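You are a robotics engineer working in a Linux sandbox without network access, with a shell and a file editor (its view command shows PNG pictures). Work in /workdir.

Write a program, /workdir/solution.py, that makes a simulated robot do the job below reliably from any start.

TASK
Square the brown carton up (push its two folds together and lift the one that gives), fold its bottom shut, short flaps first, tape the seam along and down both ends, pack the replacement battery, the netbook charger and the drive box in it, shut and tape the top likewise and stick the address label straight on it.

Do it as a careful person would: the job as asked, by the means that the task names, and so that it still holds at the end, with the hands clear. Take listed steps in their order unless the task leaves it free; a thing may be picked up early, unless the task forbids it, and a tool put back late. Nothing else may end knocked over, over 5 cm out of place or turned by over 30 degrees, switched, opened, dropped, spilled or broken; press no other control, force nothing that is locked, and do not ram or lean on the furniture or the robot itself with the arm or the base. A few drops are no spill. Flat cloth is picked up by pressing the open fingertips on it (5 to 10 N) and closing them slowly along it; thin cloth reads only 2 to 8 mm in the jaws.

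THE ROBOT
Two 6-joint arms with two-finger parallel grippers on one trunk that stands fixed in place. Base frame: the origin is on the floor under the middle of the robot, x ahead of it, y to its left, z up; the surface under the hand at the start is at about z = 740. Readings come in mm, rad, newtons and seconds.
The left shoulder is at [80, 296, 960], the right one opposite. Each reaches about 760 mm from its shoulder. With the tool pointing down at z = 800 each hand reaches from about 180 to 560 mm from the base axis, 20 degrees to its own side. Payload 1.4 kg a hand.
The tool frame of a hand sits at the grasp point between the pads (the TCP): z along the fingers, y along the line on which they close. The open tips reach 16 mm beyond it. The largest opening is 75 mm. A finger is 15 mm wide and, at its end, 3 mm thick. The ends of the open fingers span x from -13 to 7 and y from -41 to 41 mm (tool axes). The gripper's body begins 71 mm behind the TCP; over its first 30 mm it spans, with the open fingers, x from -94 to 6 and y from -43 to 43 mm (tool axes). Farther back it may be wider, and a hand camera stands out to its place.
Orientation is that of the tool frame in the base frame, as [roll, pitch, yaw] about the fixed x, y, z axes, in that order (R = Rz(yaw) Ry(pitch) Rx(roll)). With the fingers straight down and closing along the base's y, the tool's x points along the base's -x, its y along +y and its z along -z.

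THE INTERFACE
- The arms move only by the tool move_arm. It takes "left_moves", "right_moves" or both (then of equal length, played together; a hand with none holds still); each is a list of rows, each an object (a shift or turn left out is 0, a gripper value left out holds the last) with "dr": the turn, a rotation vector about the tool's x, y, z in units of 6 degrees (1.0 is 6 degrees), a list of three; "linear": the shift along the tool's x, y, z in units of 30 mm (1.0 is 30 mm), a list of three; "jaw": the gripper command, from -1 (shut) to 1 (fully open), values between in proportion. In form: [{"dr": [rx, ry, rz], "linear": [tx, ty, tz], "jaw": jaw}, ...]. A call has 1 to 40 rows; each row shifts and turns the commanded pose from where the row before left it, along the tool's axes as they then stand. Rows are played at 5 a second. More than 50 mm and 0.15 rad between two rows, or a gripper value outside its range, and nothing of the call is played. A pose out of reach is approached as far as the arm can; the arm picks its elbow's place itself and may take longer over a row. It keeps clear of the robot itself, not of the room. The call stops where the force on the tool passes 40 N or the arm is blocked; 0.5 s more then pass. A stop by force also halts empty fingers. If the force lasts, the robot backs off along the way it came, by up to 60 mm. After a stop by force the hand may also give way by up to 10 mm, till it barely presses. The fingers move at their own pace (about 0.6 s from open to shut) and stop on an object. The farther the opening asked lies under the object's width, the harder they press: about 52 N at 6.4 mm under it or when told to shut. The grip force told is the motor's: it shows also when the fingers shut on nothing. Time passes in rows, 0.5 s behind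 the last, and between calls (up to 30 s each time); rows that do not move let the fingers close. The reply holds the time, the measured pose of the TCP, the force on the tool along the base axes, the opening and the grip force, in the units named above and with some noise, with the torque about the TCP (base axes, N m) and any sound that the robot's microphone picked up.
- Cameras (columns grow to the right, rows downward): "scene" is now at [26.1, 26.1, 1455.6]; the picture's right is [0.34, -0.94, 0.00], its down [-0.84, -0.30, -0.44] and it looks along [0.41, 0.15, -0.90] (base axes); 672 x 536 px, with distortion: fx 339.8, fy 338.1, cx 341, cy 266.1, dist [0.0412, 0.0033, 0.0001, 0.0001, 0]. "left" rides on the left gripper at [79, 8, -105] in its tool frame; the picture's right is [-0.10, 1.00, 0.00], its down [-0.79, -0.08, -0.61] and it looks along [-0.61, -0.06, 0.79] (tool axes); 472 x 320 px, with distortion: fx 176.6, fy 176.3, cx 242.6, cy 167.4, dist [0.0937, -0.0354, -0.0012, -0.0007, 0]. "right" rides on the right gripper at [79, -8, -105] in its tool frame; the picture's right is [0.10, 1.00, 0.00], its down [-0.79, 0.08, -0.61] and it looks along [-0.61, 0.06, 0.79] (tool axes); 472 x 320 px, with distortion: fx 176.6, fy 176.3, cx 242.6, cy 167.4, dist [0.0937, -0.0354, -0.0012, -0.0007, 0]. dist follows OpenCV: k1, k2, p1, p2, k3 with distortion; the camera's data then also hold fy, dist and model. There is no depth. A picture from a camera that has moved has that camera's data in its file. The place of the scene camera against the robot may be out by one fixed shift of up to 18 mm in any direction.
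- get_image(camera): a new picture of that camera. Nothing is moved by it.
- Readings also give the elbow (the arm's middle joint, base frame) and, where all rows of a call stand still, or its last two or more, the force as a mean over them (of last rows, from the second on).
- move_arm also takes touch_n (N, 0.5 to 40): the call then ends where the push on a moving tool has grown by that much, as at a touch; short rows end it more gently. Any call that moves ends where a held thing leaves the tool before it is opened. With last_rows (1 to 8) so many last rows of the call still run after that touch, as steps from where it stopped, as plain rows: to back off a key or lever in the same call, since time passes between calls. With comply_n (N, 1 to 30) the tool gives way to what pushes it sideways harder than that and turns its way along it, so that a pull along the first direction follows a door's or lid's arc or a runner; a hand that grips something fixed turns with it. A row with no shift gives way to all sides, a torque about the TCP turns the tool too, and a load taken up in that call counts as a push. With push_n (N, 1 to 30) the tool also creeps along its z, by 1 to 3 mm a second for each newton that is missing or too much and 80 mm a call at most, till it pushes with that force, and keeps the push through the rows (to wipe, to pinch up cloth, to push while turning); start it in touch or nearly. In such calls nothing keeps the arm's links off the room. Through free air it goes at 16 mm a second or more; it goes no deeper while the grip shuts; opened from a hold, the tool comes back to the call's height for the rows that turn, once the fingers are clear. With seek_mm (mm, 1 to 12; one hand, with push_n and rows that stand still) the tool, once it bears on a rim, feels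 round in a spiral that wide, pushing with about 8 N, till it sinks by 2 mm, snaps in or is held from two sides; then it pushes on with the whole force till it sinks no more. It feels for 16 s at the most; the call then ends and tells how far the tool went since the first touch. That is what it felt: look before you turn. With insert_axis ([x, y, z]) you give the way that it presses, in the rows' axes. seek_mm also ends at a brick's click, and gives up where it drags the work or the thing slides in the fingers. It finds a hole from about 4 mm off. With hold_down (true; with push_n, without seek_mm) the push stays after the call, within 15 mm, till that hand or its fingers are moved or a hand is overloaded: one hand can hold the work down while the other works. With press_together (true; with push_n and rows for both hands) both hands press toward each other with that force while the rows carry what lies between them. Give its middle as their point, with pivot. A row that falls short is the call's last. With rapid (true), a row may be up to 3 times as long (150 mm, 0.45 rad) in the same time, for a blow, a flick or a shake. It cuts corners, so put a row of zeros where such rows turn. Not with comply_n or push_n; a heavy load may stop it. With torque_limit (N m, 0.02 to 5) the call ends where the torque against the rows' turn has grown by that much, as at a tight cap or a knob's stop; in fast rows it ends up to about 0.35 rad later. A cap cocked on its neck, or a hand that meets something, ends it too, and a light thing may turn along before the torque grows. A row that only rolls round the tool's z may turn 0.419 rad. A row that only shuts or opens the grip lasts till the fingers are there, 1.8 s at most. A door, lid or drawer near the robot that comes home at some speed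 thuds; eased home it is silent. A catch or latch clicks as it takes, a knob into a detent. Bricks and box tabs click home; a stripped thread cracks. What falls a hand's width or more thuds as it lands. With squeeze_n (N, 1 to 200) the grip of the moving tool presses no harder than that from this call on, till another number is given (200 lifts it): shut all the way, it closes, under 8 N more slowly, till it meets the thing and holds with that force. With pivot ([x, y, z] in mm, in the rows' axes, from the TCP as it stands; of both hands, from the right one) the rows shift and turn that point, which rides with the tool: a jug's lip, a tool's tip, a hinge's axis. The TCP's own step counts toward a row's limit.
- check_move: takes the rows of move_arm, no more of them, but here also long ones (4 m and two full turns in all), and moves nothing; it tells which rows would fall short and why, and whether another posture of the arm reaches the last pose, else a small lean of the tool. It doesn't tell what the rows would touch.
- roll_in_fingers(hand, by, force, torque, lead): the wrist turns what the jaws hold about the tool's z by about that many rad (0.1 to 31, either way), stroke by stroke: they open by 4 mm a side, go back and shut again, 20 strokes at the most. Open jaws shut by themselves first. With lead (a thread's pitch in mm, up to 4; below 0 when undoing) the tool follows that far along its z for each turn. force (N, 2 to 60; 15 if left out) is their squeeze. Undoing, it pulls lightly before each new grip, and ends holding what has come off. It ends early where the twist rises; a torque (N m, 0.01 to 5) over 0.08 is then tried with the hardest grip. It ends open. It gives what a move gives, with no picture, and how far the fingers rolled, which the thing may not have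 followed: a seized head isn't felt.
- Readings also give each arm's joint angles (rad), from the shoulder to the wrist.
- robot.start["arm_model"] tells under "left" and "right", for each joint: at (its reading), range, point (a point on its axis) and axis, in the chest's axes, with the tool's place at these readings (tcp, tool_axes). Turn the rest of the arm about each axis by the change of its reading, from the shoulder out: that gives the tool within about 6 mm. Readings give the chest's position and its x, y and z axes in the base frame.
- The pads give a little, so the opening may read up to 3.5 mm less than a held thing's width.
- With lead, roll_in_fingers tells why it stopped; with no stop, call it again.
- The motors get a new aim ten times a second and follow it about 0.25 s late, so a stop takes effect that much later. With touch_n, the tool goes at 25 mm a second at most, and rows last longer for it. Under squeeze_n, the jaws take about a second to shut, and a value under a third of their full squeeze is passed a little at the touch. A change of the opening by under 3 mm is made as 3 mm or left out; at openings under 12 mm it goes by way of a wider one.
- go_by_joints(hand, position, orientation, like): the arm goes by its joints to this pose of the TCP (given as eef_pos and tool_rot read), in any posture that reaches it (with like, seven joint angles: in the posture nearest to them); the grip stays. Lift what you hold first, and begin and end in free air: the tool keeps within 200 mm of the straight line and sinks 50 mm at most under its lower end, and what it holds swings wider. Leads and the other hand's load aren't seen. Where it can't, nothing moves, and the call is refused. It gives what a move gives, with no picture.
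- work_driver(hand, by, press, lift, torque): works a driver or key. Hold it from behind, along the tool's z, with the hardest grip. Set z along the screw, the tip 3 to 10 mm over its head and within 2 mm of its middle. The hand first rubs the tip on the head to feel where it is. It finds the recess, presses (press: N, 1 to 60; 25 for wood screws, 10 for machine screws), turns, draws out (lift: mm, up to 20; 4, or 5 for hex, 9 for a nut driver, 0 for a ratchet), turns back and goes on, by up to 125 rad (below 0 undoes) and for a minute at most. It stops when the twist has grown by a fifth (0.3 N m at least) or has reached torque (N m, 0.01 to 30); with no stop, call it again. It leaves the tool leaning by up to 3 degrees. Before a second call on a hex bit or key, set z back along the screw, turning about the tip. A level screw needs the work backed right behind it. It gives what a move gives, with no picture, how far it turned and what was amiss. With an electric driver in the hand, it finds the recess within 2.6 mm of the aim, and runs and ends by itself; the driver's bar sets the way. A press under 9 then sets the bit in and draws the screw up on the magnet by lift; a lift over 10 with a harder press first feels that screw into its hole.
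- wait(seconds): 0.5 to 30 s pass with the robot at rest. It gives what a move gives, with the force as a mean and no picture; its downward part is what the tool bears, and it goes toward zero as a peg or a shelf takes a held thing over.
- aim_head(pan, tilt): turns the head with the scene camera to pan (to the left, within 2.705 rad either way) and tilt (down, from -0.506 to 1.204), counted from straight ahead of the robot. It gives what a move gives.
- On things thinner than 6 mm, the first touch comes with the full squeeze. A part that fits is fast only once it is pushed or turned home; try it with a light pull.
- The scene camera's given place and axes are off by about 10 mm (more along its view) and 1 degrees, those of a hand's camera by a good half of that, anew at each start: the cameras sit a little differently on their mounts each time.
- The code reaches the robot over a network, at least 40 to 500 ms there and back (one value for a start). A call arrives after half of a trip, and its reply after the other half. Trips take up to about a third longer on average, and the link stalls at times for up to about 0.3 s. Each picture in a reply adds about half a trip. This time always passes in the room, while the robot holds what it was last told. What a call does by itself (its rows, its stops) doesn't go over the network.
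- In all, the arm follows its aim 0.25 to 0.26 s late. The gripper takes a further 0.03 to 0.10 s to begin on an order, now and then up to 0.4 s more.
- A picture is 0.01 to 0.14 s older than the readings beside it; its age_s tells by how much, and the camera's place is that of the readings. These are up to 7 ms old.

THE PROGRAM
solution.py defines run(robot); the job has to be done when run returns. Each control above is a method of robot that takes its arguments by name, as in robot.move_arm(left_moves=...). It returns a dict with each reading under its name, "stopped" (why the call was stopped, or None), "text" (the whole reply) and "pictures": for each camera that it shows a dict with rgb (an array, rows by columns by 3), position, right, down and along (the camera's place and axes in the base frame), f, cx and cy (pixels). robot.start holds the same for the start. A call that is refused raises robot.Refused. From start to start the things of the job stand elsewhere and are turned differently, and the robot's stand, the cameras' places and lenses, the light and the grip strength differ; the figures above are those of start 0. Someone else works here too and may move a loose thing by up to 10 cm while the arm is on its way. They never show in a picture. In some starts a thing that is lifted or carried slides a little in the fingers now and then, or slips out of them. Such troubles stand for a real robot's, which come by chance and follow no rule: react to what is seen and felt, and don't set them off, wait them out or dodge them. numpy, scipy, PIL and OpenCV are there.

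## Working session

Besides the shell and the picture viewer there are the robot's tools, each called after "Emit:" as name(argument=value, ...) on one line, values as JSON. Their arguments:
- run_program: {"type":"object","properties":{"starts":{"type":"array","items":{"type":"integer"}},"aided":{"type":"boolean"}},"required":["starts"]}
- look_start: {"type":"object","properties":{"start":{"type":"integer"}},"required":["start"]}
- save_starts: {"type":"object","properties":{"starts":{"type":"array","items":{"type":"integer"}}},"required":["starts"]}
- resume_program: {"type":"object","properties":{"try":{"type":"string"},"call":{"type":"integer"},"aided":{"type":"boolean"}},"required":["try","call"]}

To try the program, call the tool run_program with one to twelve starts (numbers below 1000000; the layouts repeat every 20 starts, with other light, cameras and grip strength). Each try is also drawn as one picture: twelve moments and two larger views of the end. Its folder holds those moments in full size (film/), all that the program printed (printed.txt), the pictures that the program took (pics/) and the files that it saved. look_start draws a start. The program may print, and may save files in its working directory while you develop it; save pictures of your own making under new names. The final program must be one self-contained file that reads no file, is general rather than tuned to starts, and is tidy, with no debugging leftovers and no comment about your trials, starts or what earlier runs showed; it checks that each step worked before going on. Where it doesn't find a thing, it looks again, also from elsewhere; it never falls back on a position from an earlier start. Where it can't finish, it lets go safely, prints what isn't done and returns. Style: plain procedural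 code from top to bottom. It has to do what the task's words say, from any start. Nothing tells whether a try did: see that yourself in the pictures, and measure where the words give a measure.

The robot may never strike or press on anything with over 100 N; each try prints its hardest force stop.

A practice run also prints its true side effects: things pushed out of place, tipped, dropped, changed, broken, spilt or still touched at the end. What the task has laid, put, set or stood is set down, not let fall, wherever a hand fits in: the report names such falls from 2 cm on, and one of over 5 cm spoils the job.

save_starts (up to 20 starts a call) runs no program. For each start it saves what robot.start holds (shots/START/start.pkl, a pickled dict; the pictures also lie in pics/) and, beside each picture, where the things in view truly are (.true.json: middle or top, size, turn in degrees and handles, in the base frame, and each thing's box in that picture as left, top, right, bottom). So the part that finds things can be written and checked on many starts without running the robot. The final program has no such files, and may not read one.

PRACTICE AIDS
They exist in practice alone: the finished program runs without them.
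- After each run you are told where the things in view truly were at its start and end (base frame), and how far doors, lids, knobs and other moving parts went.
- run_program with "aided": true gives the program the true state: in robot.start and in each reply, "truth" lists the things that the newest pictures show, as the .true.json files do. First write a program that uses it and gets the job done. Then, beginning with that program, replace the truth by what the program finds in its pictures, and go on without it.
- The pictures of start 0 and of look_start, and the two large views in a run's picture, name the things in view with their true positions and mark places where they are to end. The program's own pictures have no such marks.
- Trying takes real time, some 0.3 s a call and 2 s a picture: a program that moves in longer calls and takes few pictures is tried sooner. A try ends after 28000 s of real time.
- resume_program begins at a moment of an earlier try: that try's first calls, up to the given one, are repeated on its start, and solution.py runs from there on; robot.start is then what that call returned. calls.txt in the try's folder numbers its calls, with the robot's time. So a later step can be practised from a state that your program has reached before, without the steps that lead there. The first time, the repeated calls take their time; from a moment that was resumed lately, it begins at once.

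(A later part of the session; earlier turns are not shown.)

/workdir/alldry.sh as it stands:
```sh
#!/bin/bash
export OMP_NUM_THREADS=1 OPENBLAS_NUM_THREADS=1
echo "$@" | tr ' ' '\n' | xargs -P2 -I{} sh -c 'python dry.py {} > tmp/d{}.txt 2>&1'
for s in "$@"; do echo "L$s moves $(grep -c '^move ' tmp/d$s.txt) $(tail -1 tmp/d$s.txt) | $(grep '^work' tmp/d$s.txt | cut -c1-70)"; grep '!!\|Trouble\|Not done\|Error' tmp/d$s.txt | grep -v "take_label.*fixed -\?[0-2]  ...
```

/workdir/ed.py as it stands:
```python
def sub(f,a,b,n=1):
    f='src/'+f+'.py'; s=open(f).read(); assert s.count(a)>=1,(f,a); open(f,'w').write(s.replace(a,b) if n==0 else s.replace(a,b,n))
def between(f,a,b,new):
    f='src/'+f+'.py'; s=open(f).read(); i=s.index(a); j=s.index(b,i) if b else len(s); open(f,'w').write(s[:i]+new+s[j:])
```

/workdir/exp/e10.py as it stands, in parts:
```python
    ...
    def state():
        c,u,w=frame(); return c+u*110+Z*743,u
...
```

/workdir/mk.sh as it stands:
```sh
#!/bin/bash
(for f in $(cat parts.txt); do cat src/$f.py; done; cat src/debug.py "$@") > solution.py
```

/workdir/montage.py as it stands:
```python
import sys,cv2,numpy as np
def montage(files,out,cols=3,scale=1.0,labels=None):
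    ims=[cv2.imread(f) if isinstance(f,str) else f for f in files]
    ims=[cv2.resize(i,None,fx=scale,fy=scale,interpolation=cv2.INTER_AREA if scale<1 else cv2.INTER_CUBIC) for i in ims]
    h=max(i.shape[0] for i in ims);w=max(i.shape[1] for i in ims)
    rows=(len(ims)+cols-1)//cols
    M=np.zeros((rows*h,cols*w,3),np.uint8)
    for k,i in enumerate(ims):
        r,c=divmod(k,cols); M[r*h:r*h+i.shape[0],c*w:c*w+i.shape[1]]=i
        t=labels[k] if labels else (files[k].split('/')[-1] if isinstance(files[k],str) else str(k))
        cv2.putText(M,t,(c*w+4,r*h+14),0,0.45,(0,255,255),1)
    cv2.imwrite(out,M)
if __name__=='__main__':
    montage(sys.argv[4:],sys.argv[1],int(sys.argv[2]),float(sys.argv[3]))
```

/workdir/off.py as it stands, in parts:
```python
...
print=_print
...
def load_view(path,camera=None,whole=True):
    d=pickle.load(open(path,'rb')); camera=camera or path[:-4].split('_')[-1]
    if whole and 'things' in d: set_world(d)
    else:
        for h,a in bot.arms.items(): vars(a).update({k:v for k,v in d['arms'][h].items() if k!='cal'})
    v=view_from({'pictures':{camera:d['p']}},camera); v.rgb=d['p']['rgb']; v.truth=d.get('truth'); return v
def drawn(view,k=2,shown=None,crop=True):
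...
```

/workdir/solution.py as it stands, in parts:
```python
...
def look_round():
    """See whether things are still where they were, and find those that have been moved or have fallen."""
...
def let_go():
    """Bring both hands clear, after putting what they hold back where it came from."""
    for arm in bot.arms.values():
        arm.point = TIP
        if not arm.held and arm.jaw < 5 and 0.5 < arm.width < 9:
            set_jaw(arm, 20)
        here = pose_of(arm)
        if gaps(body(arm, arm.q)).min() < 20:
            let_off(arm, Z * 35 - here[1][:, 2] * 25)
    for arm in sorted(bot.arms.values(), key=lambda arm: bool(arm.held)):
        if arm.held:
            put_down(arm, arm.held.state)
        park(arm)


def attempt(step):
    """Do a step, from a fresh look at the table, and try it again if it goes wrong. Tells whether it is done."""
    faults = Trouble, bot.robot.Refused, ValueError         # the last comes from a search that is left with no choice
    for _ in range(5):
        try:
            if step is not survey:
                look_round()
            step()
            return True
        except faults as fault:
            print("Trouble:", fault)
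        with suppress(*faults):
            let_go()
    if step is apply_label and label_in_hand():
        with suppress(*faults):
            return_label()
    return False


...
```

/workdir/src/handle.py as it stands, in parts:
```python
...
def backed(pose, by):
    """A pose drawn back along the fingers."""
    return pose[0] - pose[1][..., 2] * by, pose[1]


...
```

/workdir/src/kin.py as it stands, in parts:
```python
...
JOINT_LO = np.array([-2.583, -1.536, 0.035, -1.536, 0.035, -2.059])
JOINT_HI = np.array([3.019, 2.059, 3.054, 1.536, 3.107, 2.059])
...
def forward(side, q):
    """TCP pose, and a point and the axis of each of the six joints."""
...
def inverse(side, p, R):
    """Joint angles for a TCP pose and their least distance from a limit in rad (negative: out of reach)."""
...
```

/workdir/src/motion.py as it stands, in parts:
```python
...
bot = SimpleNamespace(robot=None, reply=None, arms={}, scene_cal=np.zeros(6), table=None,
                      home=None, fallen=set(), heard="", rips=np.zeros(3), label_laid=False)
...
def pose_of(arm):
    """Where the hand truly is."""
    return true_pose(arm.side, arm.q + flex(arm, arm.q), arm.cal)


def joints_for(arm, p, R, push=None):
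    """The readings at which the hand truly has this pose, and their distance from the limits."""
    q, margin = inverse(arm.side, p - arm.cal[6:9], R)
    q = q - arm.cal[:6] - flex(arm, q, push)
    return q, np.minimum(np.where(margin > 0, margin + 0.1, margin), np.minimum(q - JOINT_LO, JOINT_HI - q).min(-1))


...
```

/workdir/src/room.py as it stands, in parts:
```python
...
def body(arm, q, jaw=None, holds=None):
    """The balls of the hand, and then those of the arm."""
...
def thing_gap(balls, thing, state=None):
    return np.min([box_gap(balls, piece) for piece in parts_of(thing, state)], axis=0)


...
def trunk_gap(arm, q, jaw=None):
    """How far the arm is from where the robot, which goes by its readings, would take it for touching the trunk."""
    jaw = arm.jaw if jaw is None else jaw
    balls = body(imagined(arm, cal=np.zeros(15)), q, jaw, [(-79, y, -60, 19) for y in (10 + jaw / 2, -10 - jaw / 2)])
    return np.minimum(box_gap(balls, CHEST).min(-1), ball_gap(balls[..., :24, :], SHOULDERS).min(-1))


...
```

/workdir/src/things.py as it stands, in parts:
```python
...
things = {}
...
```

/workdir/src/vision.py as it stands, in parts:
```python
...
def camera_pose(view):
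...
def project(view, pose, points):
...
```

View /workdir/tmp/m1.png

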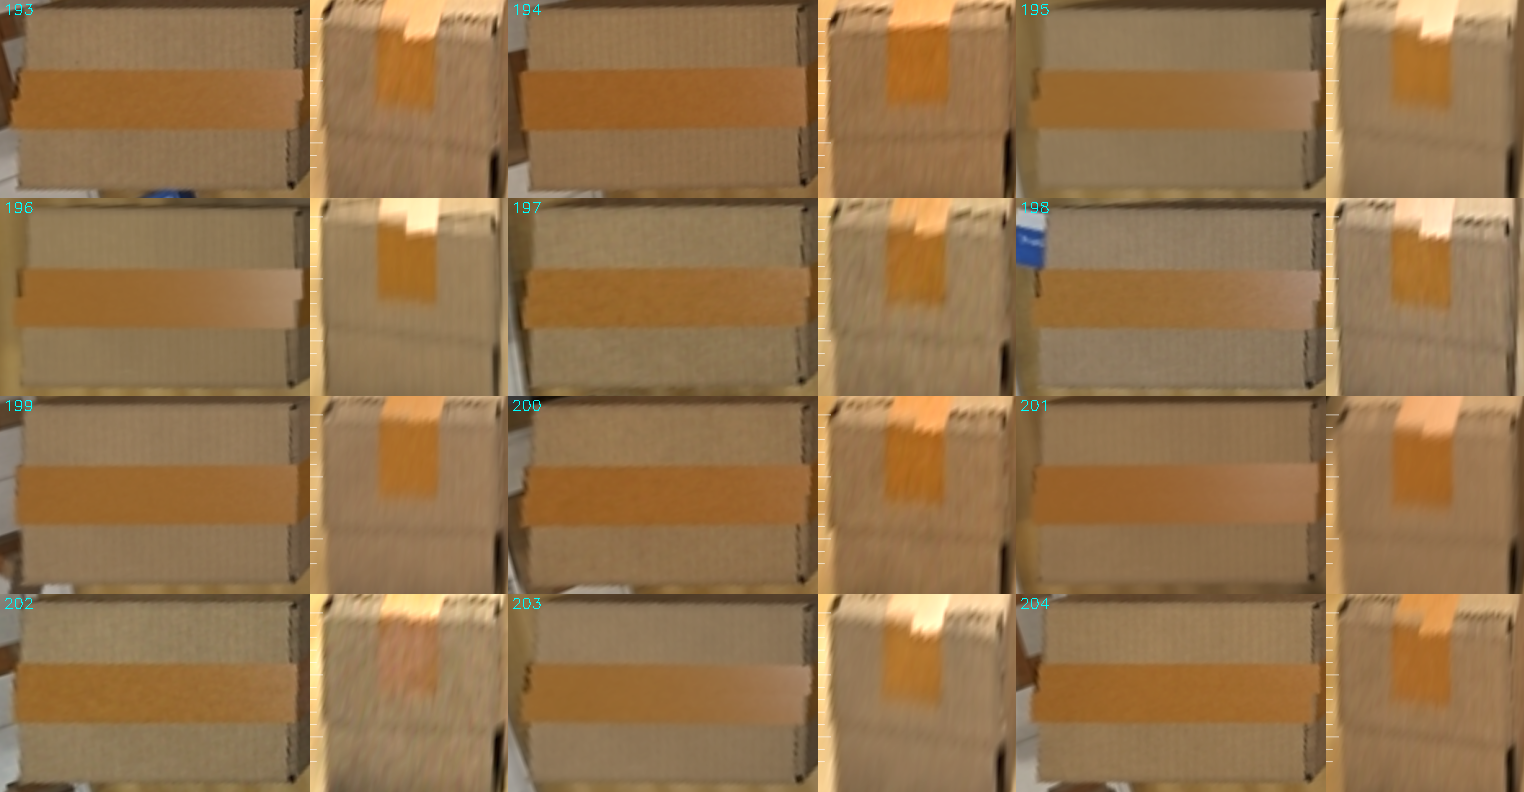

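View /workdir/tmp/m2.png

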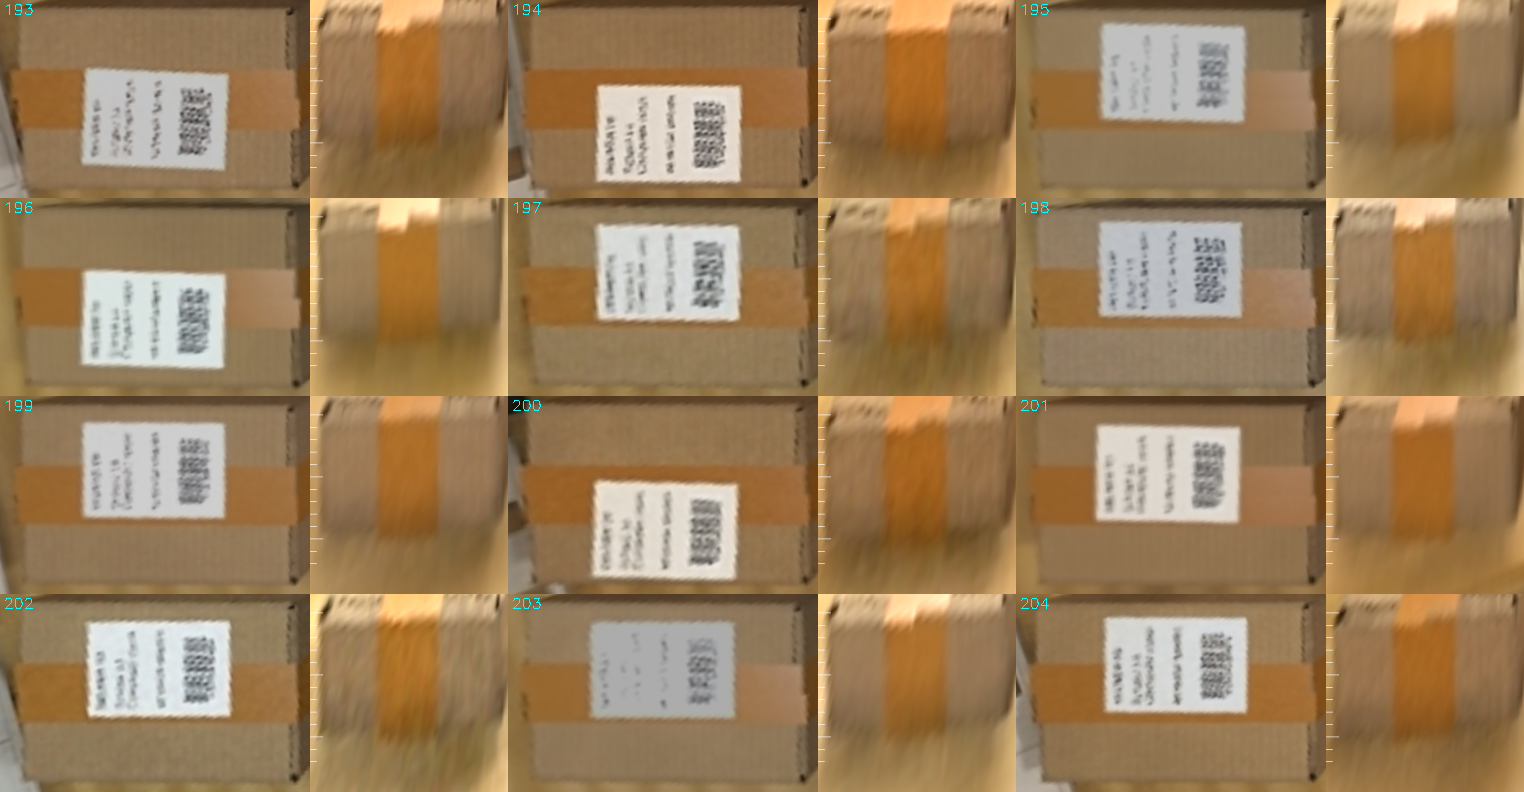

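```bash
cd /workdir; export OMP_NUM_THREADS=1 OPENBLAS_NUM_THREADS=1; ls runs/109_start202/v6[0-4]*png | tr '\n' ' '; sed -n 622,634p runs/109_start202/calls.txt | tr '\n' ';'; python montage.py tmp/m3.png 3 0.85 runs/109_start202/v604_scene.png runs/109_start202/v62*png runs/109_start202/v63*png; sed -n 92,119p src/pack.py; grep -n "def reach_to" -A16 src/*.py | cut -d- -f3- | cut -c1-150
```

```text
runs/109_start202/v604_scene.png runs/109_start202/v609_left.png runs/109_start202/v630_left.png runs/109_start202/v636_scene.png runs/109_start202/v641_left.png 622 1477.0 s move_arm;623 1480.3 s move_arm;624 1487.6 s move_arm;625 1491.9 s move_arm;626 1492.8 s go_by_joints;627 1494.1 s move_arm;628 1495.4 s move_arm;629 1496.6 s wait;630 1496.8 s get_image;631 1498.8 s move_arm;632 1500.7 s move_arm;633 1503.0 s move_arm;634 1505.7 s move_arm;            break
    press(arm, line(start, end, 4) + [end] * 2, way * 2)
    press(arm, line(end, raised(starts[0], 25), 6), np.zeros(3))


def sink(arm, poses, inward, step):
    """Lower the hand between the flaps to the first of some poses. Where it meets a flap's edge, all are shifted inward."""
    bias = arm.bias
    for _ in range(4):
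        if not go(arm, *poses[0], step=step) and pose_of(arm)[0][2] < poses[0][0][2] + 14:
            settle(arm)
            return poses[1:]
        arm.bias, poses = bias, [(p + inward, R) for p, R in poses]
        let_off(arm, Z * 30)
    raise Trouble("the hand does not get past the carton's flaps")


def pack_item(name, slot):
    """Put an item in its slot, or first where the hand can take it for that. A packed item no longer counts among the things."""
    carton, way = things["carton"], laying(name, slot)
    scores = {side: packing_score(arm, carton.state[None, :3], name, way)[0] for side, arm in bot.arms.items()}
    reachable = {side: scores[side] + np.minimum(grip_ease(arm, name, things[name].state[None], way[0])[0] - 6, 0) * 2
                 for side, arm in bot.arms.items()}
    arm = bot.arms[max(SIDES, key=lambda side: reachable[side].max())]
    enough = min(scores["left"].max() - 1.5, 6)
    if reachable[arm.side].max() < enough:
        move_item(name, swept(carton.state, carton.state, (130, 100, 30)), picked(way[0], scores["left"] > enough), items_after(name))
        return
src/handle.py:146:def reach_to(arm, pose):
    travel(arm, pose)
    settle(arm)


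def press(arm, path, push, **options):
    """Follow a path in touch with something."""
    return follow((arm, path, push), learn=False, **options)


def leave(*moves):
    """Stop pushing and leave from where the hands have got to. Each move is an arm and its shift."""
    poses = [pose_of(arm) for arm, _ in moves]
    follow(*[(arm, [(p, R)] * 2 + line((p, R), (p + by, R), 12), np.zeros(3)) for (arm, by), (p, R) in zip(moves, poses)], learn=False)


def let_off(arm, by):[ WARN:0@0.016] global loadsave.cpp:275 findDecoder imread_('runs/109_start202/v62*png'): can't open/read file: check file path/integrity
Traceback (most recent call last):
  File "/workdir/montage.py", line 14, in <module>
    montage(sys.argv[4:],sys.argv[1],int(sys.argv[2]),float(sys.argv[3]))
    ~~~~~~~^^^^^^^^^^^^^^^^^^^^^^^^^^^^^^^^^^^^^^^^^^^^^^^^^^^^^^^^^^^^^^
  File "/workdir/montage.py", line 4, in montage
    ims=[cv2.resize(i,None,fx=scale,fy=scale,interpolation=cv2.INTER_AREA if scale<1 else cv2.INTER_CUBIC) for i in ims]
         ~~~~~~~~~~^^^^^^^^^^^^^^^^^^^^^^^^^^^^^^^^^^^^^^^^^^^^^^^^^^^^^^^^^^^^^^^^^^^^^^^^^^^^^^^^^^^^^^^
cv2.error: OpenCV(4.12.0) /io/opencv/modules/imgproc/src/resize.cpp:4208: error: (-215:Assertion failed) !ssize.empty() in function 'resize'
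```

```bash
cd /workdir; export OMP_NUM_THREADS=1 OPENBLAS_NUM_THREADS=1; python montage.py tmp/m3.png 3 0.85 runs/109_start202/v604_scene.png runs/109_start202/v63*png; grep -n "def travel" -A34 src/room.py; grep -n "def tell_aim" -A14 src/motion.py; cat > t96.py <<'E'
exec(open('off.py').read())
np.set_printoptions(suppress=True,precision=1,linewidth=160)
v=load_view('runs/109_start202/v630_left.pkl')
L,R=bot.arms.values()
print({k:t.state[:3] for k,t in things.items()})
print(np.degrees(L.q),L.goal,pose_of(L),L.bias,L.aim)
b=body(L,L.q); print([(n,thing_gap(b,t).min().round(),thing_gap(b,t).argmin()) for n,t in things.items()], trunk_gap(L,L.q[None],L.jaw), joints_for(L,*L.goal))
E
python t96.py
```

```text
160:def travel(arm, pose):
161-    """Take a hand through free air to a pose. If it ends far from its aim, the robot's aim is no longer the one assumed."""
162-    goal, margin = joints_for(arm, *pose)
163-    for trial in range(3):
164-        qs = route(arm, np.clip(goal, JOINT_LO + 0.02, JOINT_HI - 0.02)) if margin > -0.07 else None
165-        if qs is None:
166-            raise Trouble("the %s arm finds no free way" % arm.side)
167-        stopped = follow((arm, list(zip(*true_pose(arm.side, qs + flex(arm, qs), arm.cal))), np.zeros(3)))
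168-        if not stopped and (np.abs(arm.bias).max() < 0.05 or trial):
169-            return
170-        if bot.reply["stopped"]:
171-            break
172-        if not stopped:
173-            take_aim(arm, False)
174-    raise Trouble("the %s arm was stopped on its way: %s" % (arm.side, stopped))
175-
176-
177-def park(*arms):
178-    for arm in arms:
179-        if np.abs(arm.q - PARKED).max() > 0.15:
180-            travel(arm, true_pose(arm.side, PARKED, arm.cal))
136:def tell_aim(arm):
137-    """Give the robot a hand's aim anew. Tells whether it has kept it."""
138-    try:
139-        return not call("go_by_joints", hand=arm.side, position=arm.aim[0].tolist(), like=bot.reply[arm.side + "_joint angles"],
140-                        orientation=Rot.from_matrix(arm.aim[1]).as_euler("xyz").tolist())["stopped"]
141-    except bot.robot.Refused:
142-        return False
143-
144-
145-def regain(arm):
146-    """Give a hand the aim that the robot has dropped. One that has meanwhile sagged under its load is driven back to its goal."""
147-    if arm.load and lag(arm) > 14:
148-        arm.aim = aims_for(arm, [arm.goal], arm.push)[0][0]
149-    return tell_aim(arm)
150-
{'leaflet': array([708.1,  95.9, -89.6]), 'feeder': array([ 535.1, -208.3,  -71.7]), 'drive box': array([266.1, 187.9,  83.1]), 'gun': array([ 413.3, -461. ,   33. ]), 'carton': array([391.9,  79.7, 257.3])}
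[ 14.4   1.4 142.6  26.4  64.7 -80.7] (array([269.1, 213.3, 811.9]), array([[ 0.1,  1. , -0. ],
       [ 0.9, -0.1, -0.4],
       [-0.4, -0. , -0.9]])) (array([295.2, 209.5, 822.6]), array([[ 0.1,  1. ,  0. ],
       [ 0.9, -0.1, -0.4],
       [-0.4,  0.1, -0.9]])) [ 0.   0.   0.   0.1  0.  -0. ] (array([230.2, 220.3, 794.7]), array([[ 0.1,  1. , -0.2],
       [ 0.9, -0.2, -0.4],
       [-0.4, -0.1, -0.9]]))
[('leaflet', np.float64(280.0), np.int64(0)), ('feeder', np.float64(376.0), np.int64(14)), ('drive box', np.float64(42.0), np.int64(6)), ('gun', np.float64(565.0), np.int64(14)), ('carton', np.float64(-8.0), np.int64(5))] [62.8] (array([ 0.3,  0. ,  2.5,  0.5,  1.1, -1.4]), np.float64(0.5415194922414615))
```

View /workdir/tmp/m3.png

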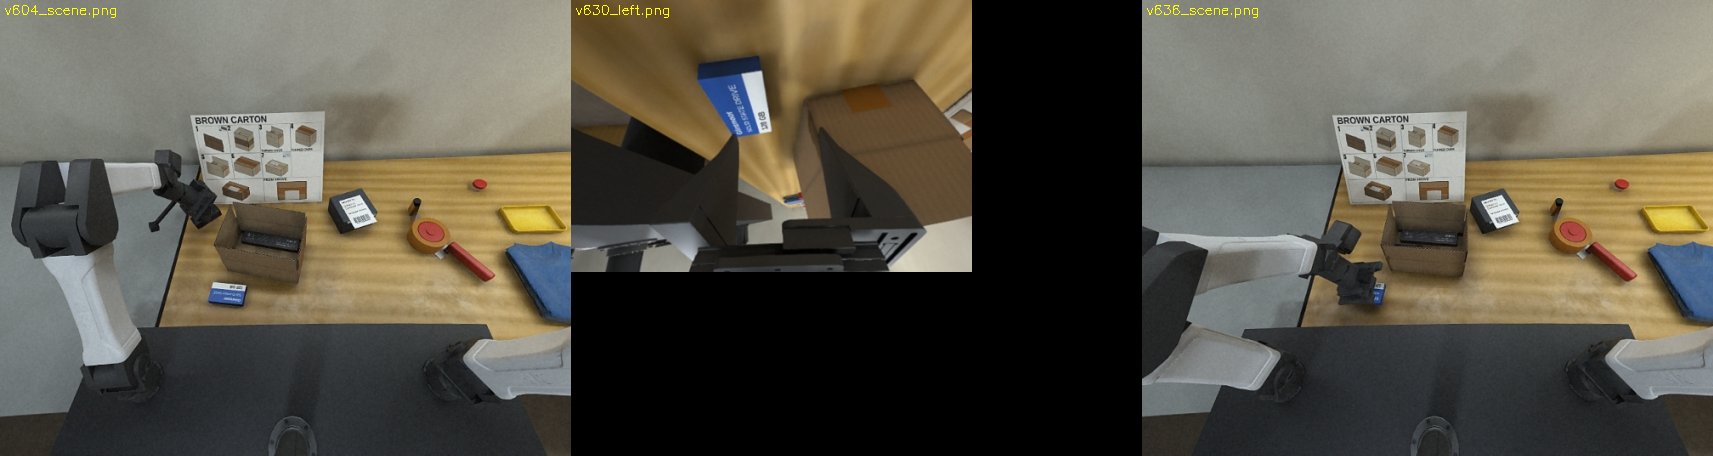

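```bash
cd /workdir; export OMP_NUM_THREADS=1 OPENBLAS_NUM_THREADS=1; cat >> t96.py <<'E'
np.set_printoptions(precision=2)
print('goal',np.degrees(joints_for(L,*L.goal)[0]),'\nnow ',np.degrees(L.q),'\nbias',np.degrees(L.bias),'\nlim',np.degrees(JOINT_LO),np.degrees(JOINT_HI))
print('aim', np.degrees(inverse(L.side,*L.aim)[0]) if 'inverse' in globals() else '')
print(forward('left',L.q)[2])
E
python t96.py | tail -12; grep -n "def trunk_gap" -B3 -A16 src/*.py | cut -c1-170; grep -n "def follow" -A42 src/motion.py
```

```text
[('leaflet', np.float64(280.0), np.int64(0)), ('feeder', np.float64(376.0), np.int64(14)), ('drive box', np.float64(42.0), np.int64(6)), ('gun', np.float64(565.0), np.int64(14)), ('carton', np.float64(-8.0), np.int64(5))] [62.8] (array([ 0.3,  0. ,  2.5,  0.5,  1.1, -1.4]), np.float64(0.5415194922414615))
goal [ 15.33   2.49 143.95  29.49  64.93 -80.53] 
now  [ 14.44   1.35 142.57  26.36  64.68 -80.7 ] 
bias [ 0.98  1.91  1.32  3.25  0.24 -0.1 ] 
lim [-147.99  -88.01    2.01  -88.01    2.01 -117.97] [172.98 117.97 174.98  88.01 178.02 117.97]
aim [ 16.66   5.23 146.08  33.87  66.11 -81.48]
[[  60.    300.    960.  ]
 [  79.37  295.01  960.  ]
 [  85.4   293.46 1223.93]
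 [ 272.07  245.39 1061.24]
 [ 284.16  242.28  988.3 ]
 [ 284.16  242.28  988.3 ]]
src/room.py-73-    return gap
src/room.py-74-
src/room.py-75-
src/room.py:76:def trunk_gap(arm, q, jaw=None):
src/room.py-77-    """How far the arm is from where the robot, which goes by its readings, would take it for touching the trunk."""
src/room.py-78-    jaw = arm.jaw if jaw is None else jaw
src/room.py-79-    balls = body(imagined(arm, cal=np.zeros(15)), q, jaw, [(-79, y, -60, 19) for y in (10 + jaw / 2, -10 - jaw / 2)])
src/room.py-80-    return np.minimum(box_gap(balls, CHEST).min(-1), ball_gap(balls[..., :24, :], SHOULDERS).min(-1))
src/room.py-81-
src/room.py-82-
src/room.py-83-def ease_of(arm, pose, touching=(), partner=None, jaw=None, without=()):
src/room.py-84-    """How comfortable poses are: the least of their clearance in mm and their joints' room.
src/room.py-85-
src/room.py-86-    The fingers and what they hold may be at the things named in touching; those named in without don't count."""
src/room.py-87-    q, margin = joints_for(arm, *pose)
src/room.py-88-    ease = np.array(np.degrees(margin) * 1.5 - 50 * (margin < 0))
src/room.py-89-    partner = body(other(arm), other(arm).q) if partner is None else partner
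src/room.py-90-    near, clearance = 12 + len(arm.holds), []
src/room.py-91-    for batch in np.array_split(q[margin >= 0], 1 + np.sum(margin >= 0) // 400):
src/room.py-92-        balls = body(arm, batch, jaw)
193:def follow(*moves, learn=True, rest=1, ramp=None, slack=False, **options):
194-    """Move hands along paths of true poses, a pose a row. Tells why they stopped, if they did.
195-
196-    Each move is (arm, path) or (arm, path, push). The jaws go from the width ramp to their own.
197-    The robot takes an arm that ends far from its aim for blocked, so with slack, or under a load,
198-    a call ends with an aim that leaves the joints to their friction."""
199-    n = max(len(m[1]) for m in moves) + rest
200-    arms, paths = [m[0] for m in moves], [list(m[1]) + [m[1][-1]] * (n - len(m[1])) for m in moves]
201-    before, plans, rows = [arm.q for arm in arms], [], {}
202-    slack = slack or any(arm.load for arm in arms)
203-    for (arm, _, *push), path in zip(moves, paths):
204-        push = np.array(push[0], float) if push else arm.push
205-        plans.append(aims_for(arm, path, push))
206-        arm.push = push
207-    for i, steps in enumerate(zip(*plans)):
208-        jaws = [arm.jaw if ramp is None else np.interp(i, [-1, n - 1 - rest], [ramp, arm.jaw]) for arm in arms]
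209-        add_rows(rows, arms, [step[0] for step in steps], jaws)
210-        if i < n - 1 and len(rows[arms[0].side + "_moves"]) < 31:
211-            continue
212-        if slack:
213-            for k in (0, 0, 2):
214-                add_rows(rows, arms, [step[k] for step in steps], jaws)
215-        for arm, path in zip(arms, paths):
216-            arm.goal = path[i]
217-        stopped, rows = play(arms, rows, **options), {}
218-        if stopped:
219-            return stopped
220-    for arm, q, (aim, drive, _) in zip(arms, before, steps):
221-        arm.drive = drive * (not slack)
222-        if learn:
223-            learn_bias(arm, q, aim, drive)
224-    return None
225-
226-
227-def eased(n):
228-    u = np.arange(1, n + 1) / n
229-    return u * u * (3 - 2 * u) * 0.6 + u * 0.4
230-
231-
232-def line(a, b, step=20.0):
233-    """Poses from a to b, about step mm (or step / 300 rad) apart."""
234-    length = max(size(b[0] - a[0]), 300 * size(rotvec(a[1].T @ b[1])))
235-    return [blend(a, b, u) for u in eased(int(np.ceil(length / step)) + 1)]
```

```bash
cd /workdir; export OMP_NUM_THREADS=1 OPENBLAS_NUM_THREADS=1; cat > t96.py <<'E'
exec(open('off.py').read())
np.set_printoptions(suppress=True,precision=1,linewidth=160)
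v=load_view('runs/109_start202/v630_left.pkl')
L,R=bot.arms.values(); c=things['carton']
for nm,q in (('goal',joints_for(L,*L.goal)[0]),('now',L.q),('grip',joints_for(L,*backed(L.goal,-55))[0])):
    b=body(L,q); g=thing_gap(b,c); k=np.argsort(g)[:4]; print(nm,L.jaw,k,g[k],b[k].round().tolist())
cv2.imwrite('tmp/m3.png',drawn(v,3,crop=False))
E
python t96.py; sed -n 1,50p src/room.py | cut -c1-170
```

```text
goal 75 [5 4 3 2] [11.8 13.9 14.6 21.5] [[315.0, 195.0, 883.0, 15.0], [322.0, 221.0, 869.0, 17.0], [315.0, 208.0, 853.0, 16.0], [311.0, 207.0, 835.0, 12.0]]
now 75 [5 3 2 1] [-7.9 -6.2 -2.3  1.3] [[335.0, 194.0, 899.0, 15.0], [337.0, 206.0, 869.0, 16.0], [336.0, 204.0, 849.0, 12.0], [335.0, 202.0, 831.0, 8.0]]
grip 75 [21  4  5  3] [ 5.7  6.8 10.1 12.3] [[316.0, 200.0, 937.0, 36.0], [320.0, 199.0, 819.0, 17.0], [312.0, 173.0, 833.0, 15.0], [312.0, 186.0, 803.0, 16.0]]

# ---------------------------------------------------------------- keeping clear of things

HAND = np.array([(-12, 22, -86, 26), (-12, -22, -86, 26), (-72, 22, -86, 26), (-72, -22, -86, 26), (-44, 0, -125, 36),
                 (20, 0, -128, 10), (48, 0, -124, 10), (90, 0, -112, 21)], float)     # balls: tool x, y, z, radius
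FINGER = np.array([(0, 2, 10, 6), (-4, 3, -3, 8), (-10, 5, -20, 12), (-16, 8, -38, 16), (-10, 14, -58, 17),
                   (-40, 10, -60, 15)], float)
CHEST = part((0, 0, 800), (163, 435, 63), UNSEEN)
SHOULDERS = np.array([(52, 300, 957, 71), (52, -300, 957, 71)], float)
NECK = part((0, 0, 1200), (45, 45, 300), UNSEEN, 30)
PARKED = vec(-0.95, 0.0, 1.25, 1.2, np.pi / 2, 0)
NOBODY = np.array([[0, 0, -999, 1.0]])


def hand_balls(jaw, holds=()):
    """Balls that cover the fingers (the first twelve), what they hold and the hand, in the tool's axes."""
    finger = FINGER + vec(0, jaw / 2, 0, 0)
    return np.vstack([finger, finger * vec(1, -1, 1, 1), np.reshape(holds, (-1, 4)), HAND])


def balls_at(pose, balls):
    return with_radii(pose[0][..., None, :] + balls[:, :3] @ back(pose[1]), balls[:, 3])


def body(arm, q, jaw=None, holds=None):
    """The balls of the hand, and then those of the arm."""
    p, R, pts, axes = forward(arm.side, q + arm.cal[:6])
    hand = hand_balls(arm.jaw if jaw is None else jaw, arm.holds if holds is None else holds)
    shoulder, elbow, wrist, knuckle = (pts[..., i, :] for i in (1, 2, 3, 4))
    along = (245 * (wrist - elbow) + 60 * np.cross(axes[..., 2, :], wrist - elbow)) / (245 ** 2 + 60 ** 2)
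    links = [knuckle, knuckle + axes[..., 4, :] * (50 if arm.side == "left" else -50), elbow]
    links += [wrist - along * d for d in range(0, 251, 50)] + [elbow + (shoulder - elbow) * u for u in (0.25, 0.5)]
    middles = np.concatenate([p[..., None, :] + hand[:, :3] @ back(R), np.stack(links, -2)], -2) + arm.cal[6:9]
    return with_radii(middles, np.r_[hand[:, 3], 40, 36, 55, [42] * 6, 45, 45])


def corner_gap(a, b):
    return np.where((a > 0) & (b > 0), np.sqrt(a * a + b * b), np.maximum(a, b))


def box_gap(balls, box):
    """Each ball's distance from a part."""
    x, y, z = np.moveaxis(np.abs((balls[..., :3] - box[0]) @ box[1]) - box[2], -1, 0)
    return corner_gap(corner_gap(x + box[4], y + box[4]) - box[4], z) - balls[..., 3]


def ball_gap(a, b):
    """Each of the balls a's distance from the nearest of the balls b."""
    square = (a[..., :3] ** 2).sum(-1)[..., None] + (b[..., :3] ** 2).sum(-1)[..., None, :] - 2 * a[..., :3] @ back(b[..., :3])
    return (np.sqrt(np.maximum(square, 0)) - b[..., None, :, 3]).min(-1) - a[..., 3]
```

```bash
cd /workdir; export OMP_NUM_THREADS=1 OPENBLAS_NUM_THREADS=1; cat > t96.py <<'E'
exec(open('off.py').read())
np.set_printoptions(suppress=True,precision=1,linewidth=160)
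ims=[]
for f,k in (('v630_left',1.7),('v604_scene',1.015)):
    v=load_view(f'runs/109_start202/{f}.pkl'); im=cv2.resize(v.rgb[:,:,::-1],None,fx=k,fy=k); im=(255*(im/255)**.55).astype('u1').copy()
    for z,col in ((863,(0,255,0)),(737,(0,255,255))):
        P=np.c_[np.full(90,163.),np.linspace(-435,435,90),np.full(90,z)]
        for u in project(v,camera_pose(v),P):
            if np.abs(u).max()<3000: cv2.circle(im,tuple((u*k).astype(int)),2,col,-1)
    ims.append(im[:544])
cv2.imwrite('tmp/m3.png',np.hstack(ims)); print(bot.table)
E
python t96.py
```

```text
(np.float64(205.0), np.float64(370.0))
```

View /workdir/tmp/m3.png

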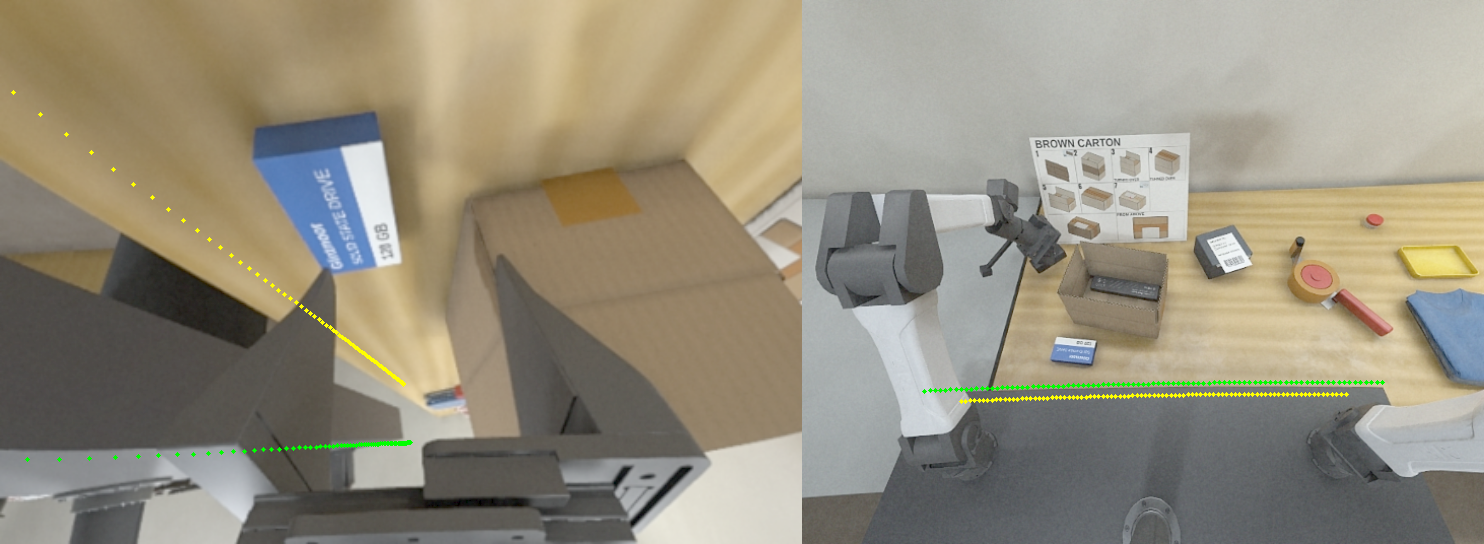

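```bash
cd /workdir; cat final.sh; ./final.sh; python tmp/unused.py; wc solution.py; head -50 solution.py; grep -n -i -E "#.*(trial|start [0-9]|layout|earlier|debug|run [0-9]|practice|showed|TODO|hack)|open\(|pickle|truth|print\(" solution.py
```

```text
#!/bin/bash
(for f in $(cat parts.txt); do cat src/$f.py; done) > solution.py
unused ['run'] dups set()
[] 2987
  2986  19251 144074 solution.py
"""Square a flat carton up, shut and tape its bottom, pack three things in it, shut and tape its top and label it.

The things are found by fitting box models to the edges in the cameras' pictures, which also calibrates cameras and arms.
Every place and grip is chosen by its ease: the clearance and joint room that a model of the arms gives it.
The steps of the job are listed in STEPS, at the end."""

from contextlib import suppress
from itertools import product
from types import SimpleNamespace

import cv2
import numpy as np
from scipy.ndimage import maximum_filter1d
from scipy.spatial.transform import Rotation as Rot

# ---------------------------------------------------------------- geometry and the arms' kinematics
# Lengths are in mm. A pose is (position, axes). Most functions also take stacks of their arguments.

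X, Y, Z = np.eye(3)
SIDES = ("left", "right")
JOINT_LO = np.array([-2.583, -1.536, 0.035, -1.536, 0.035, -2.059])
JOINT_HI = np.array([3.019, 2.059, 3.054, 1.536, 3.107, 2.059])
TOOL0 = np.array([[0., 0, 1], [0, 1, 0], [-1, 0, 0]])


def vec(*a):
    return np.array(a, float)


def size(v):
    return np.linalg.norm(v, axis=-1)


def unit(v):
    return np.asarray(v, float) / size(v)[..., None]


def turn(axis, deg):
    v = unit(axis) * np.radians(deg)[..., None]
    return Rot.from_rotvec(v.reshape(-1, 3)).as_matrix().reshape(v.shape + (3,))


def rotvec(R):
    return Rot.from_matrix(R).as_rotvec()


def back(R):
    return np.swapaxes(R, -1, -2)


2971:            print("Trouble:", fault)
2984:            print("Not done:", "; ".join(name for name, _ in STEPS[k:]))
2986:    print("The carton is packed, taped and labelled.")
```

```bash
cd /workdir; python - <<'E'
import ast,re,tokenize,io
s=open('solution.py').read()
out=[]
for t in tokenize.generate_tokens(io.StringIO(s).readline):
    if t.type==tokenize.COMMENT: out.append((t.start[0],t.string))
for n,c in out: print(n,c[:140])
E
```

```text
16 # ---------------------------------------------------------------- geometry and the arms' kinematics
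17 # Lengths are in mm. A pose is (position, axes). Most functions also take stacks of their arguments.
128 # ---------------------------------------------------------------- moving the soft arms
130 # how far a joint's aim must lead it
131 # and how much farther for each N m that it bears
132 # the wrist trails by this many rows
133 # N m / rad
134 # rad / N m, not seen by the readings
136 # between the fingertips, in the tool's axes
404 # ---------------------------------------------------------------- the things of the job
405 # A thing has a state (x, y, turn in degrees, then any angles of its own) and a model: a list of parts, or a
406 # function of those angles that gives one. A part is a box with rounded upright edges and a kind of look.
407 # The opened carton's rim is 161 mm high while it stands on its unfolded top flaps, and 94 mm once it stands on its bottom.
411 # half the squared carton: along the seam, across it, along its walls
513 # ---------------------------------------------------------------- keeping clear of things
516 # balls: tool x, y, z, radius
693 # ---------------------------------------------------------------- seeing
695 # How brightness, green / blue and red / green change from a part of each kind to what lies round it.
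844 # so near, the chest hides where the table ends
920 # ---------------------------------------------------------------- getting to know the table and the arms
922 # Where each thing is looked for first, and then: the ranges of x and y, and the turns to try.
934 # the open fingertips as a hand's camera sees them
1072 # ---------------------------------------------------------------- finding, sliding and carrying things
1079 # a long flap that is not creased stands straight
1530 # ---------------------------------------------------------------- squaring the carton up and standing it on end
1531 # In the frame of the flat or lying carton, x runs from its left fold to its right one and the flaps to be shut next
1532 # point along -y.
1536 # the finger that bears on the right fold
1845 # ---------------------------------------------------------------- folding the flaps
1846 # In the frame of the standing carton, x runs along the seam. Flaps 0 and 1 are the short ones, 2 and 3 the long ones.
1849 # how far a short flap is bent at first
2137 # ---------------------------------------------------------------- taping
2138 # The tape is laid along +x of the standing carton's frame: up the first end wall, over the top and down the last.
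2140 # its middle, in the gun's frame
2142 # The roller's stops: its place along the seam and over the top, the handle's rise in degrees, and its push along and up in N.
2159 # Orientations with a finger on each long flap.
2387 # ---------------------------------------------------------------- tipping the carton on its side
2388 # It tips toward +y of its frame. One hand pushes high up; the other first blocks its foot and then lets it down its fingers.
2500 # ---------------------------------------------------------------- packing
2501 # All three items lie on the carton's floor, where the short flaps can be folded down over them.
2681 # ---------------------------------------------------------------- the label
2682 # It is pinched at the end that sticks out of the feeder, and laid along the seam. A label's frame has y toward its free end.
2684 # its length beyond the fingertips
2685 # where the other hand pins it down
2865 # ---------------------------------------------------------------- the job
2963 # the last comes from a search that is left with no choice
```

```bash
cd /workdir; grep -n "def look_round" -A22 src/*.py | cut -d- -f3- | cut -c1-150; cat fuzz.sh; cat exp/whole.py
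```

```text
src/handle.py:109:def look_round():
    """See whether things are still where they were, and find those that have been moved or have fallen."""
    park(*bot.arms.values())
    for name in list(bot.fallen):
        seek(name)
    view = look("scene")
    for thing in things.values():
        expected = thing.state.copy()
        if thing.name == "carton":
            if refit(view, thing, 125) < 0.42:
                locate("carton")
        elif refit(view, thing, 0) > 0.5 or refit(view, thing, 125) < 0.6 or apart(thing.state, expected) < 12:
            thing.state = expected


def apart(a, b):
    """The distance between two states, with a degree counted as 1.5 mm."""
    return size((a[..., :3] - b[..., :3]) * vec(1, 1, 1.5))


def tip_pose(point, R, at=TIP):
    return point - apply(R, at), R

#!/bin/bash
# fuzz.sh procs seed... : perturbed dry runs of all layouts
export OMP_NUM_THREADS=1 OPENBLAS_NUM_THREADS=1; P=$1; shift; mkdir -p fz; cp solution.py fz/sol.py; export SOL=fz/sol.py
for k in "$@"; do for l in $(seq 0 19); do echo "$l $k"; done; done | xargs -P$P -L1 sh -c 'nice -n 19 python dry.py $0 $1 > fz/L$0_$1.txt 2>&1'
def run(robot): whole(robot)
```

```bash
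cd /workdir; grep -n "\.holds" src/*.py | grep -v debug | cut -c1-170; grep -h "take_label" runs/10[6-9]_start*/log.txt | awk '{print $3}' | sort | uniq -c; grep -n "def whole" -A14 src/debug.py | cut -c1-200; grep -n "def take_readings" -A14 src/motion.py
```

```text
src/handle.py:32:    empty = [arm for arm in bot.arms.values() if not len(arm.holds)]
src/handle.py:296:    arm.holds, arm.load = held_balls(MODELS[name], grip), (load[0], (load[1] - grip[0]) @ grip[1])
src/handle.py:312:    arm.held, arm.holds, arm.load = None, (), None
src/handle.py:321:    arm.held, arm.holds = None, ()
src/label.py:102:    arm.holds = np.array([(x, 0, z, 12) for x in (-30, 0, 30) for z in (30, 70, 105)], float)
src/label.py:122:    arm.holds = ()
src/label.py:157:    return any(len(arm.holds) and not arm.held for arm in bot.arms.values())
src/label.py:181:    arm.holds = ()
src/room.py:28:    hand = hand_balls(arm.jaw if jaw is None else jaw, arm.holds if holds is None else holds)
src/room.py:90:    near, clearance = 12 + len(arm.holds), []
      2 0.0
      1 0.1
      4 0.2
     25 0.3
      9 0.4
      7 0.5
      1 0.6
18:def whole(robot):
19-    connect(robot); DBG.aid='truth' in robot.start
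20-    for t in robot.start.get('truth') or []: DBG.T[t['name']]=t
21-    attempt(survey); errs(); print(bot.table,{n:t.state.round() for n,t in things.items()}); checkpoint('survey'); steps_from(0)
22-def call(name,**args):
23-    r=_call(name,**args); DBG.n+=1
24-    for t in r.get('truth') or []: DBG.T[t['name']]=t
25-    for k in r:
26-        if k not in bot.robot.start and 'allow a turn' not in k and 'mean' not in k and 'hardest' not in k and k not in('taken','stops so far') and 'stopped in' not in k: print(f'  [{DBG.n}] {k}: {
27-    if r.get('stopped'): print(f'  [{DBG.n}] STOP',r['stopped'][:200])
28-    return r
29-def world(): return dict(arms={h:dict(vars(a)) for h,a in bot.arms.items()},T=DBG.T,n=DBG.n,bot={k:v for k,v in vars(bot).items() if k not in('robot','reply','arms','labelling')},
30-    things={n:{**vars(t),'model':t.model.__name__ if callable(t.model) else None if t.model is MODELS.get(n) else t.model} for n,t in things.items()})
31-def set_world(d):
32-    for h,a in bot.arms.items(): vars(a).update(d['arms'][h])
28:def take_readings(reply):
29-    if "left_eef_pos" not in reply:
30-        return
31-    bot.reply = reply
32-    for arm in bot.arms.values():
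33-        p = np.array(reply[arm.side + "_eef_pos"])
34-        R = Rot.from_euler("xyz", reply[arm.side + "_tool_rot"]).as_matrix()
35-        told = np.array(reply[arm.side + "_joint angles"])[[0, 1, 3, 4, 5, 6]]
36-        solved = inverse(arm.side, p, R)[0]
37-        arm.q = (told + solved) / 2 if np.abs(told - solved).max() < 0.006 else told
38-        arm.width = reply[arm.side + "_gripper_width"]
39-        arm.force = np.array(reply[arm.side + "_ft_force"])
40-
41-
42-def connect(robot):
```

```bash
cd /workdir; export OMP_NUM_THREADS=1 OPENBLAS_NUM_THREADS=1; cat > tmp/e.py <<'E'
from ed import *
sub('main','if not arm.held and arm.jaw < 5 and 0.5 < arm.width < 9:','if not len(arm.holds) and arm.jaw < 5 and 0.5 < arm.width < 9:')
sub('main','''        try:
            if step is not survey:
                look_round()
''','''        try:
            if any(arm.held for arm in bot.arms.values()):
                let_go()
            if step is not survey:
                look_round()
''')
E
PYTHONPATH=. python tmp/e.py; ./mk.sh exp/whole.py; ./alldry.sh 2 12; ./final.sh; python tmp/unused.py; tail -48 solution.py
```

```text
L2 moves 0 dry end, calls 465 cpu 46 | 
L12 moves 0 dry end, calls 484 cpu 42 | 
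   !! 445 ['take_label', 'wrapped', 'apply_label'] ['l'] margin 52 trunk 99 arms 99 fixed 3 
unused ['run'] dups set()
[] 2989
         ("tape the top", tape),
         ("put the tape gun back", put_the_gun_back),
         ("stick the label on", apply_label))


def let_go():
    """Bring both hands clear, after putting what they hold back where it came from."""
    for arm in bot.arms.values():
        arm.point = TIP
        if not len(arm.holds) and arm.jaw < 5 and 0.5 < arm.width < 9:
            set_jaw(arm, 20)
        here = pose_of(arm)
        if gaps(body(arm, arm.q)).min() < 20:
            let_off(arm, Z * 35 - here[1][:, 2] * 25)
    for arm in sorted(bot.arms.values(), key=lambda arm: bool(arm.held)):
        if arm.held:
            put_down(arm, arm.held.state)
        park(arm)


def attempt(step):
    """Do a step, from a fresh look at the table, and try it again if it goes wrong. Tells whether it is done."""
    faults = Trouble, bot.robot.Refused, ValueError         # the last comes from a search that is left with no choice
    for _ in range(5):
        try:
            if any(arm.held for arm in bot.arms.values()):
                let_go()
            if step is not survey:
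                look_round()
            step()
            return True
        except faults as fault:
            print("Trouble:", fault)
        with suppress(*faults):
            let_go()
    if step is apply_label and label_in_hand():
        with suppress(*faults):
            return_label()
    return False


def run(robot):
    connect(robot)
    for k, (_, step) in enumerate(STEPS):
        if not attempt(step):
            print("Not done:", "; ".join(name for name, _ in STEPS[k:]))
            return
    print("The carton is packed, taped and labelled.")
```

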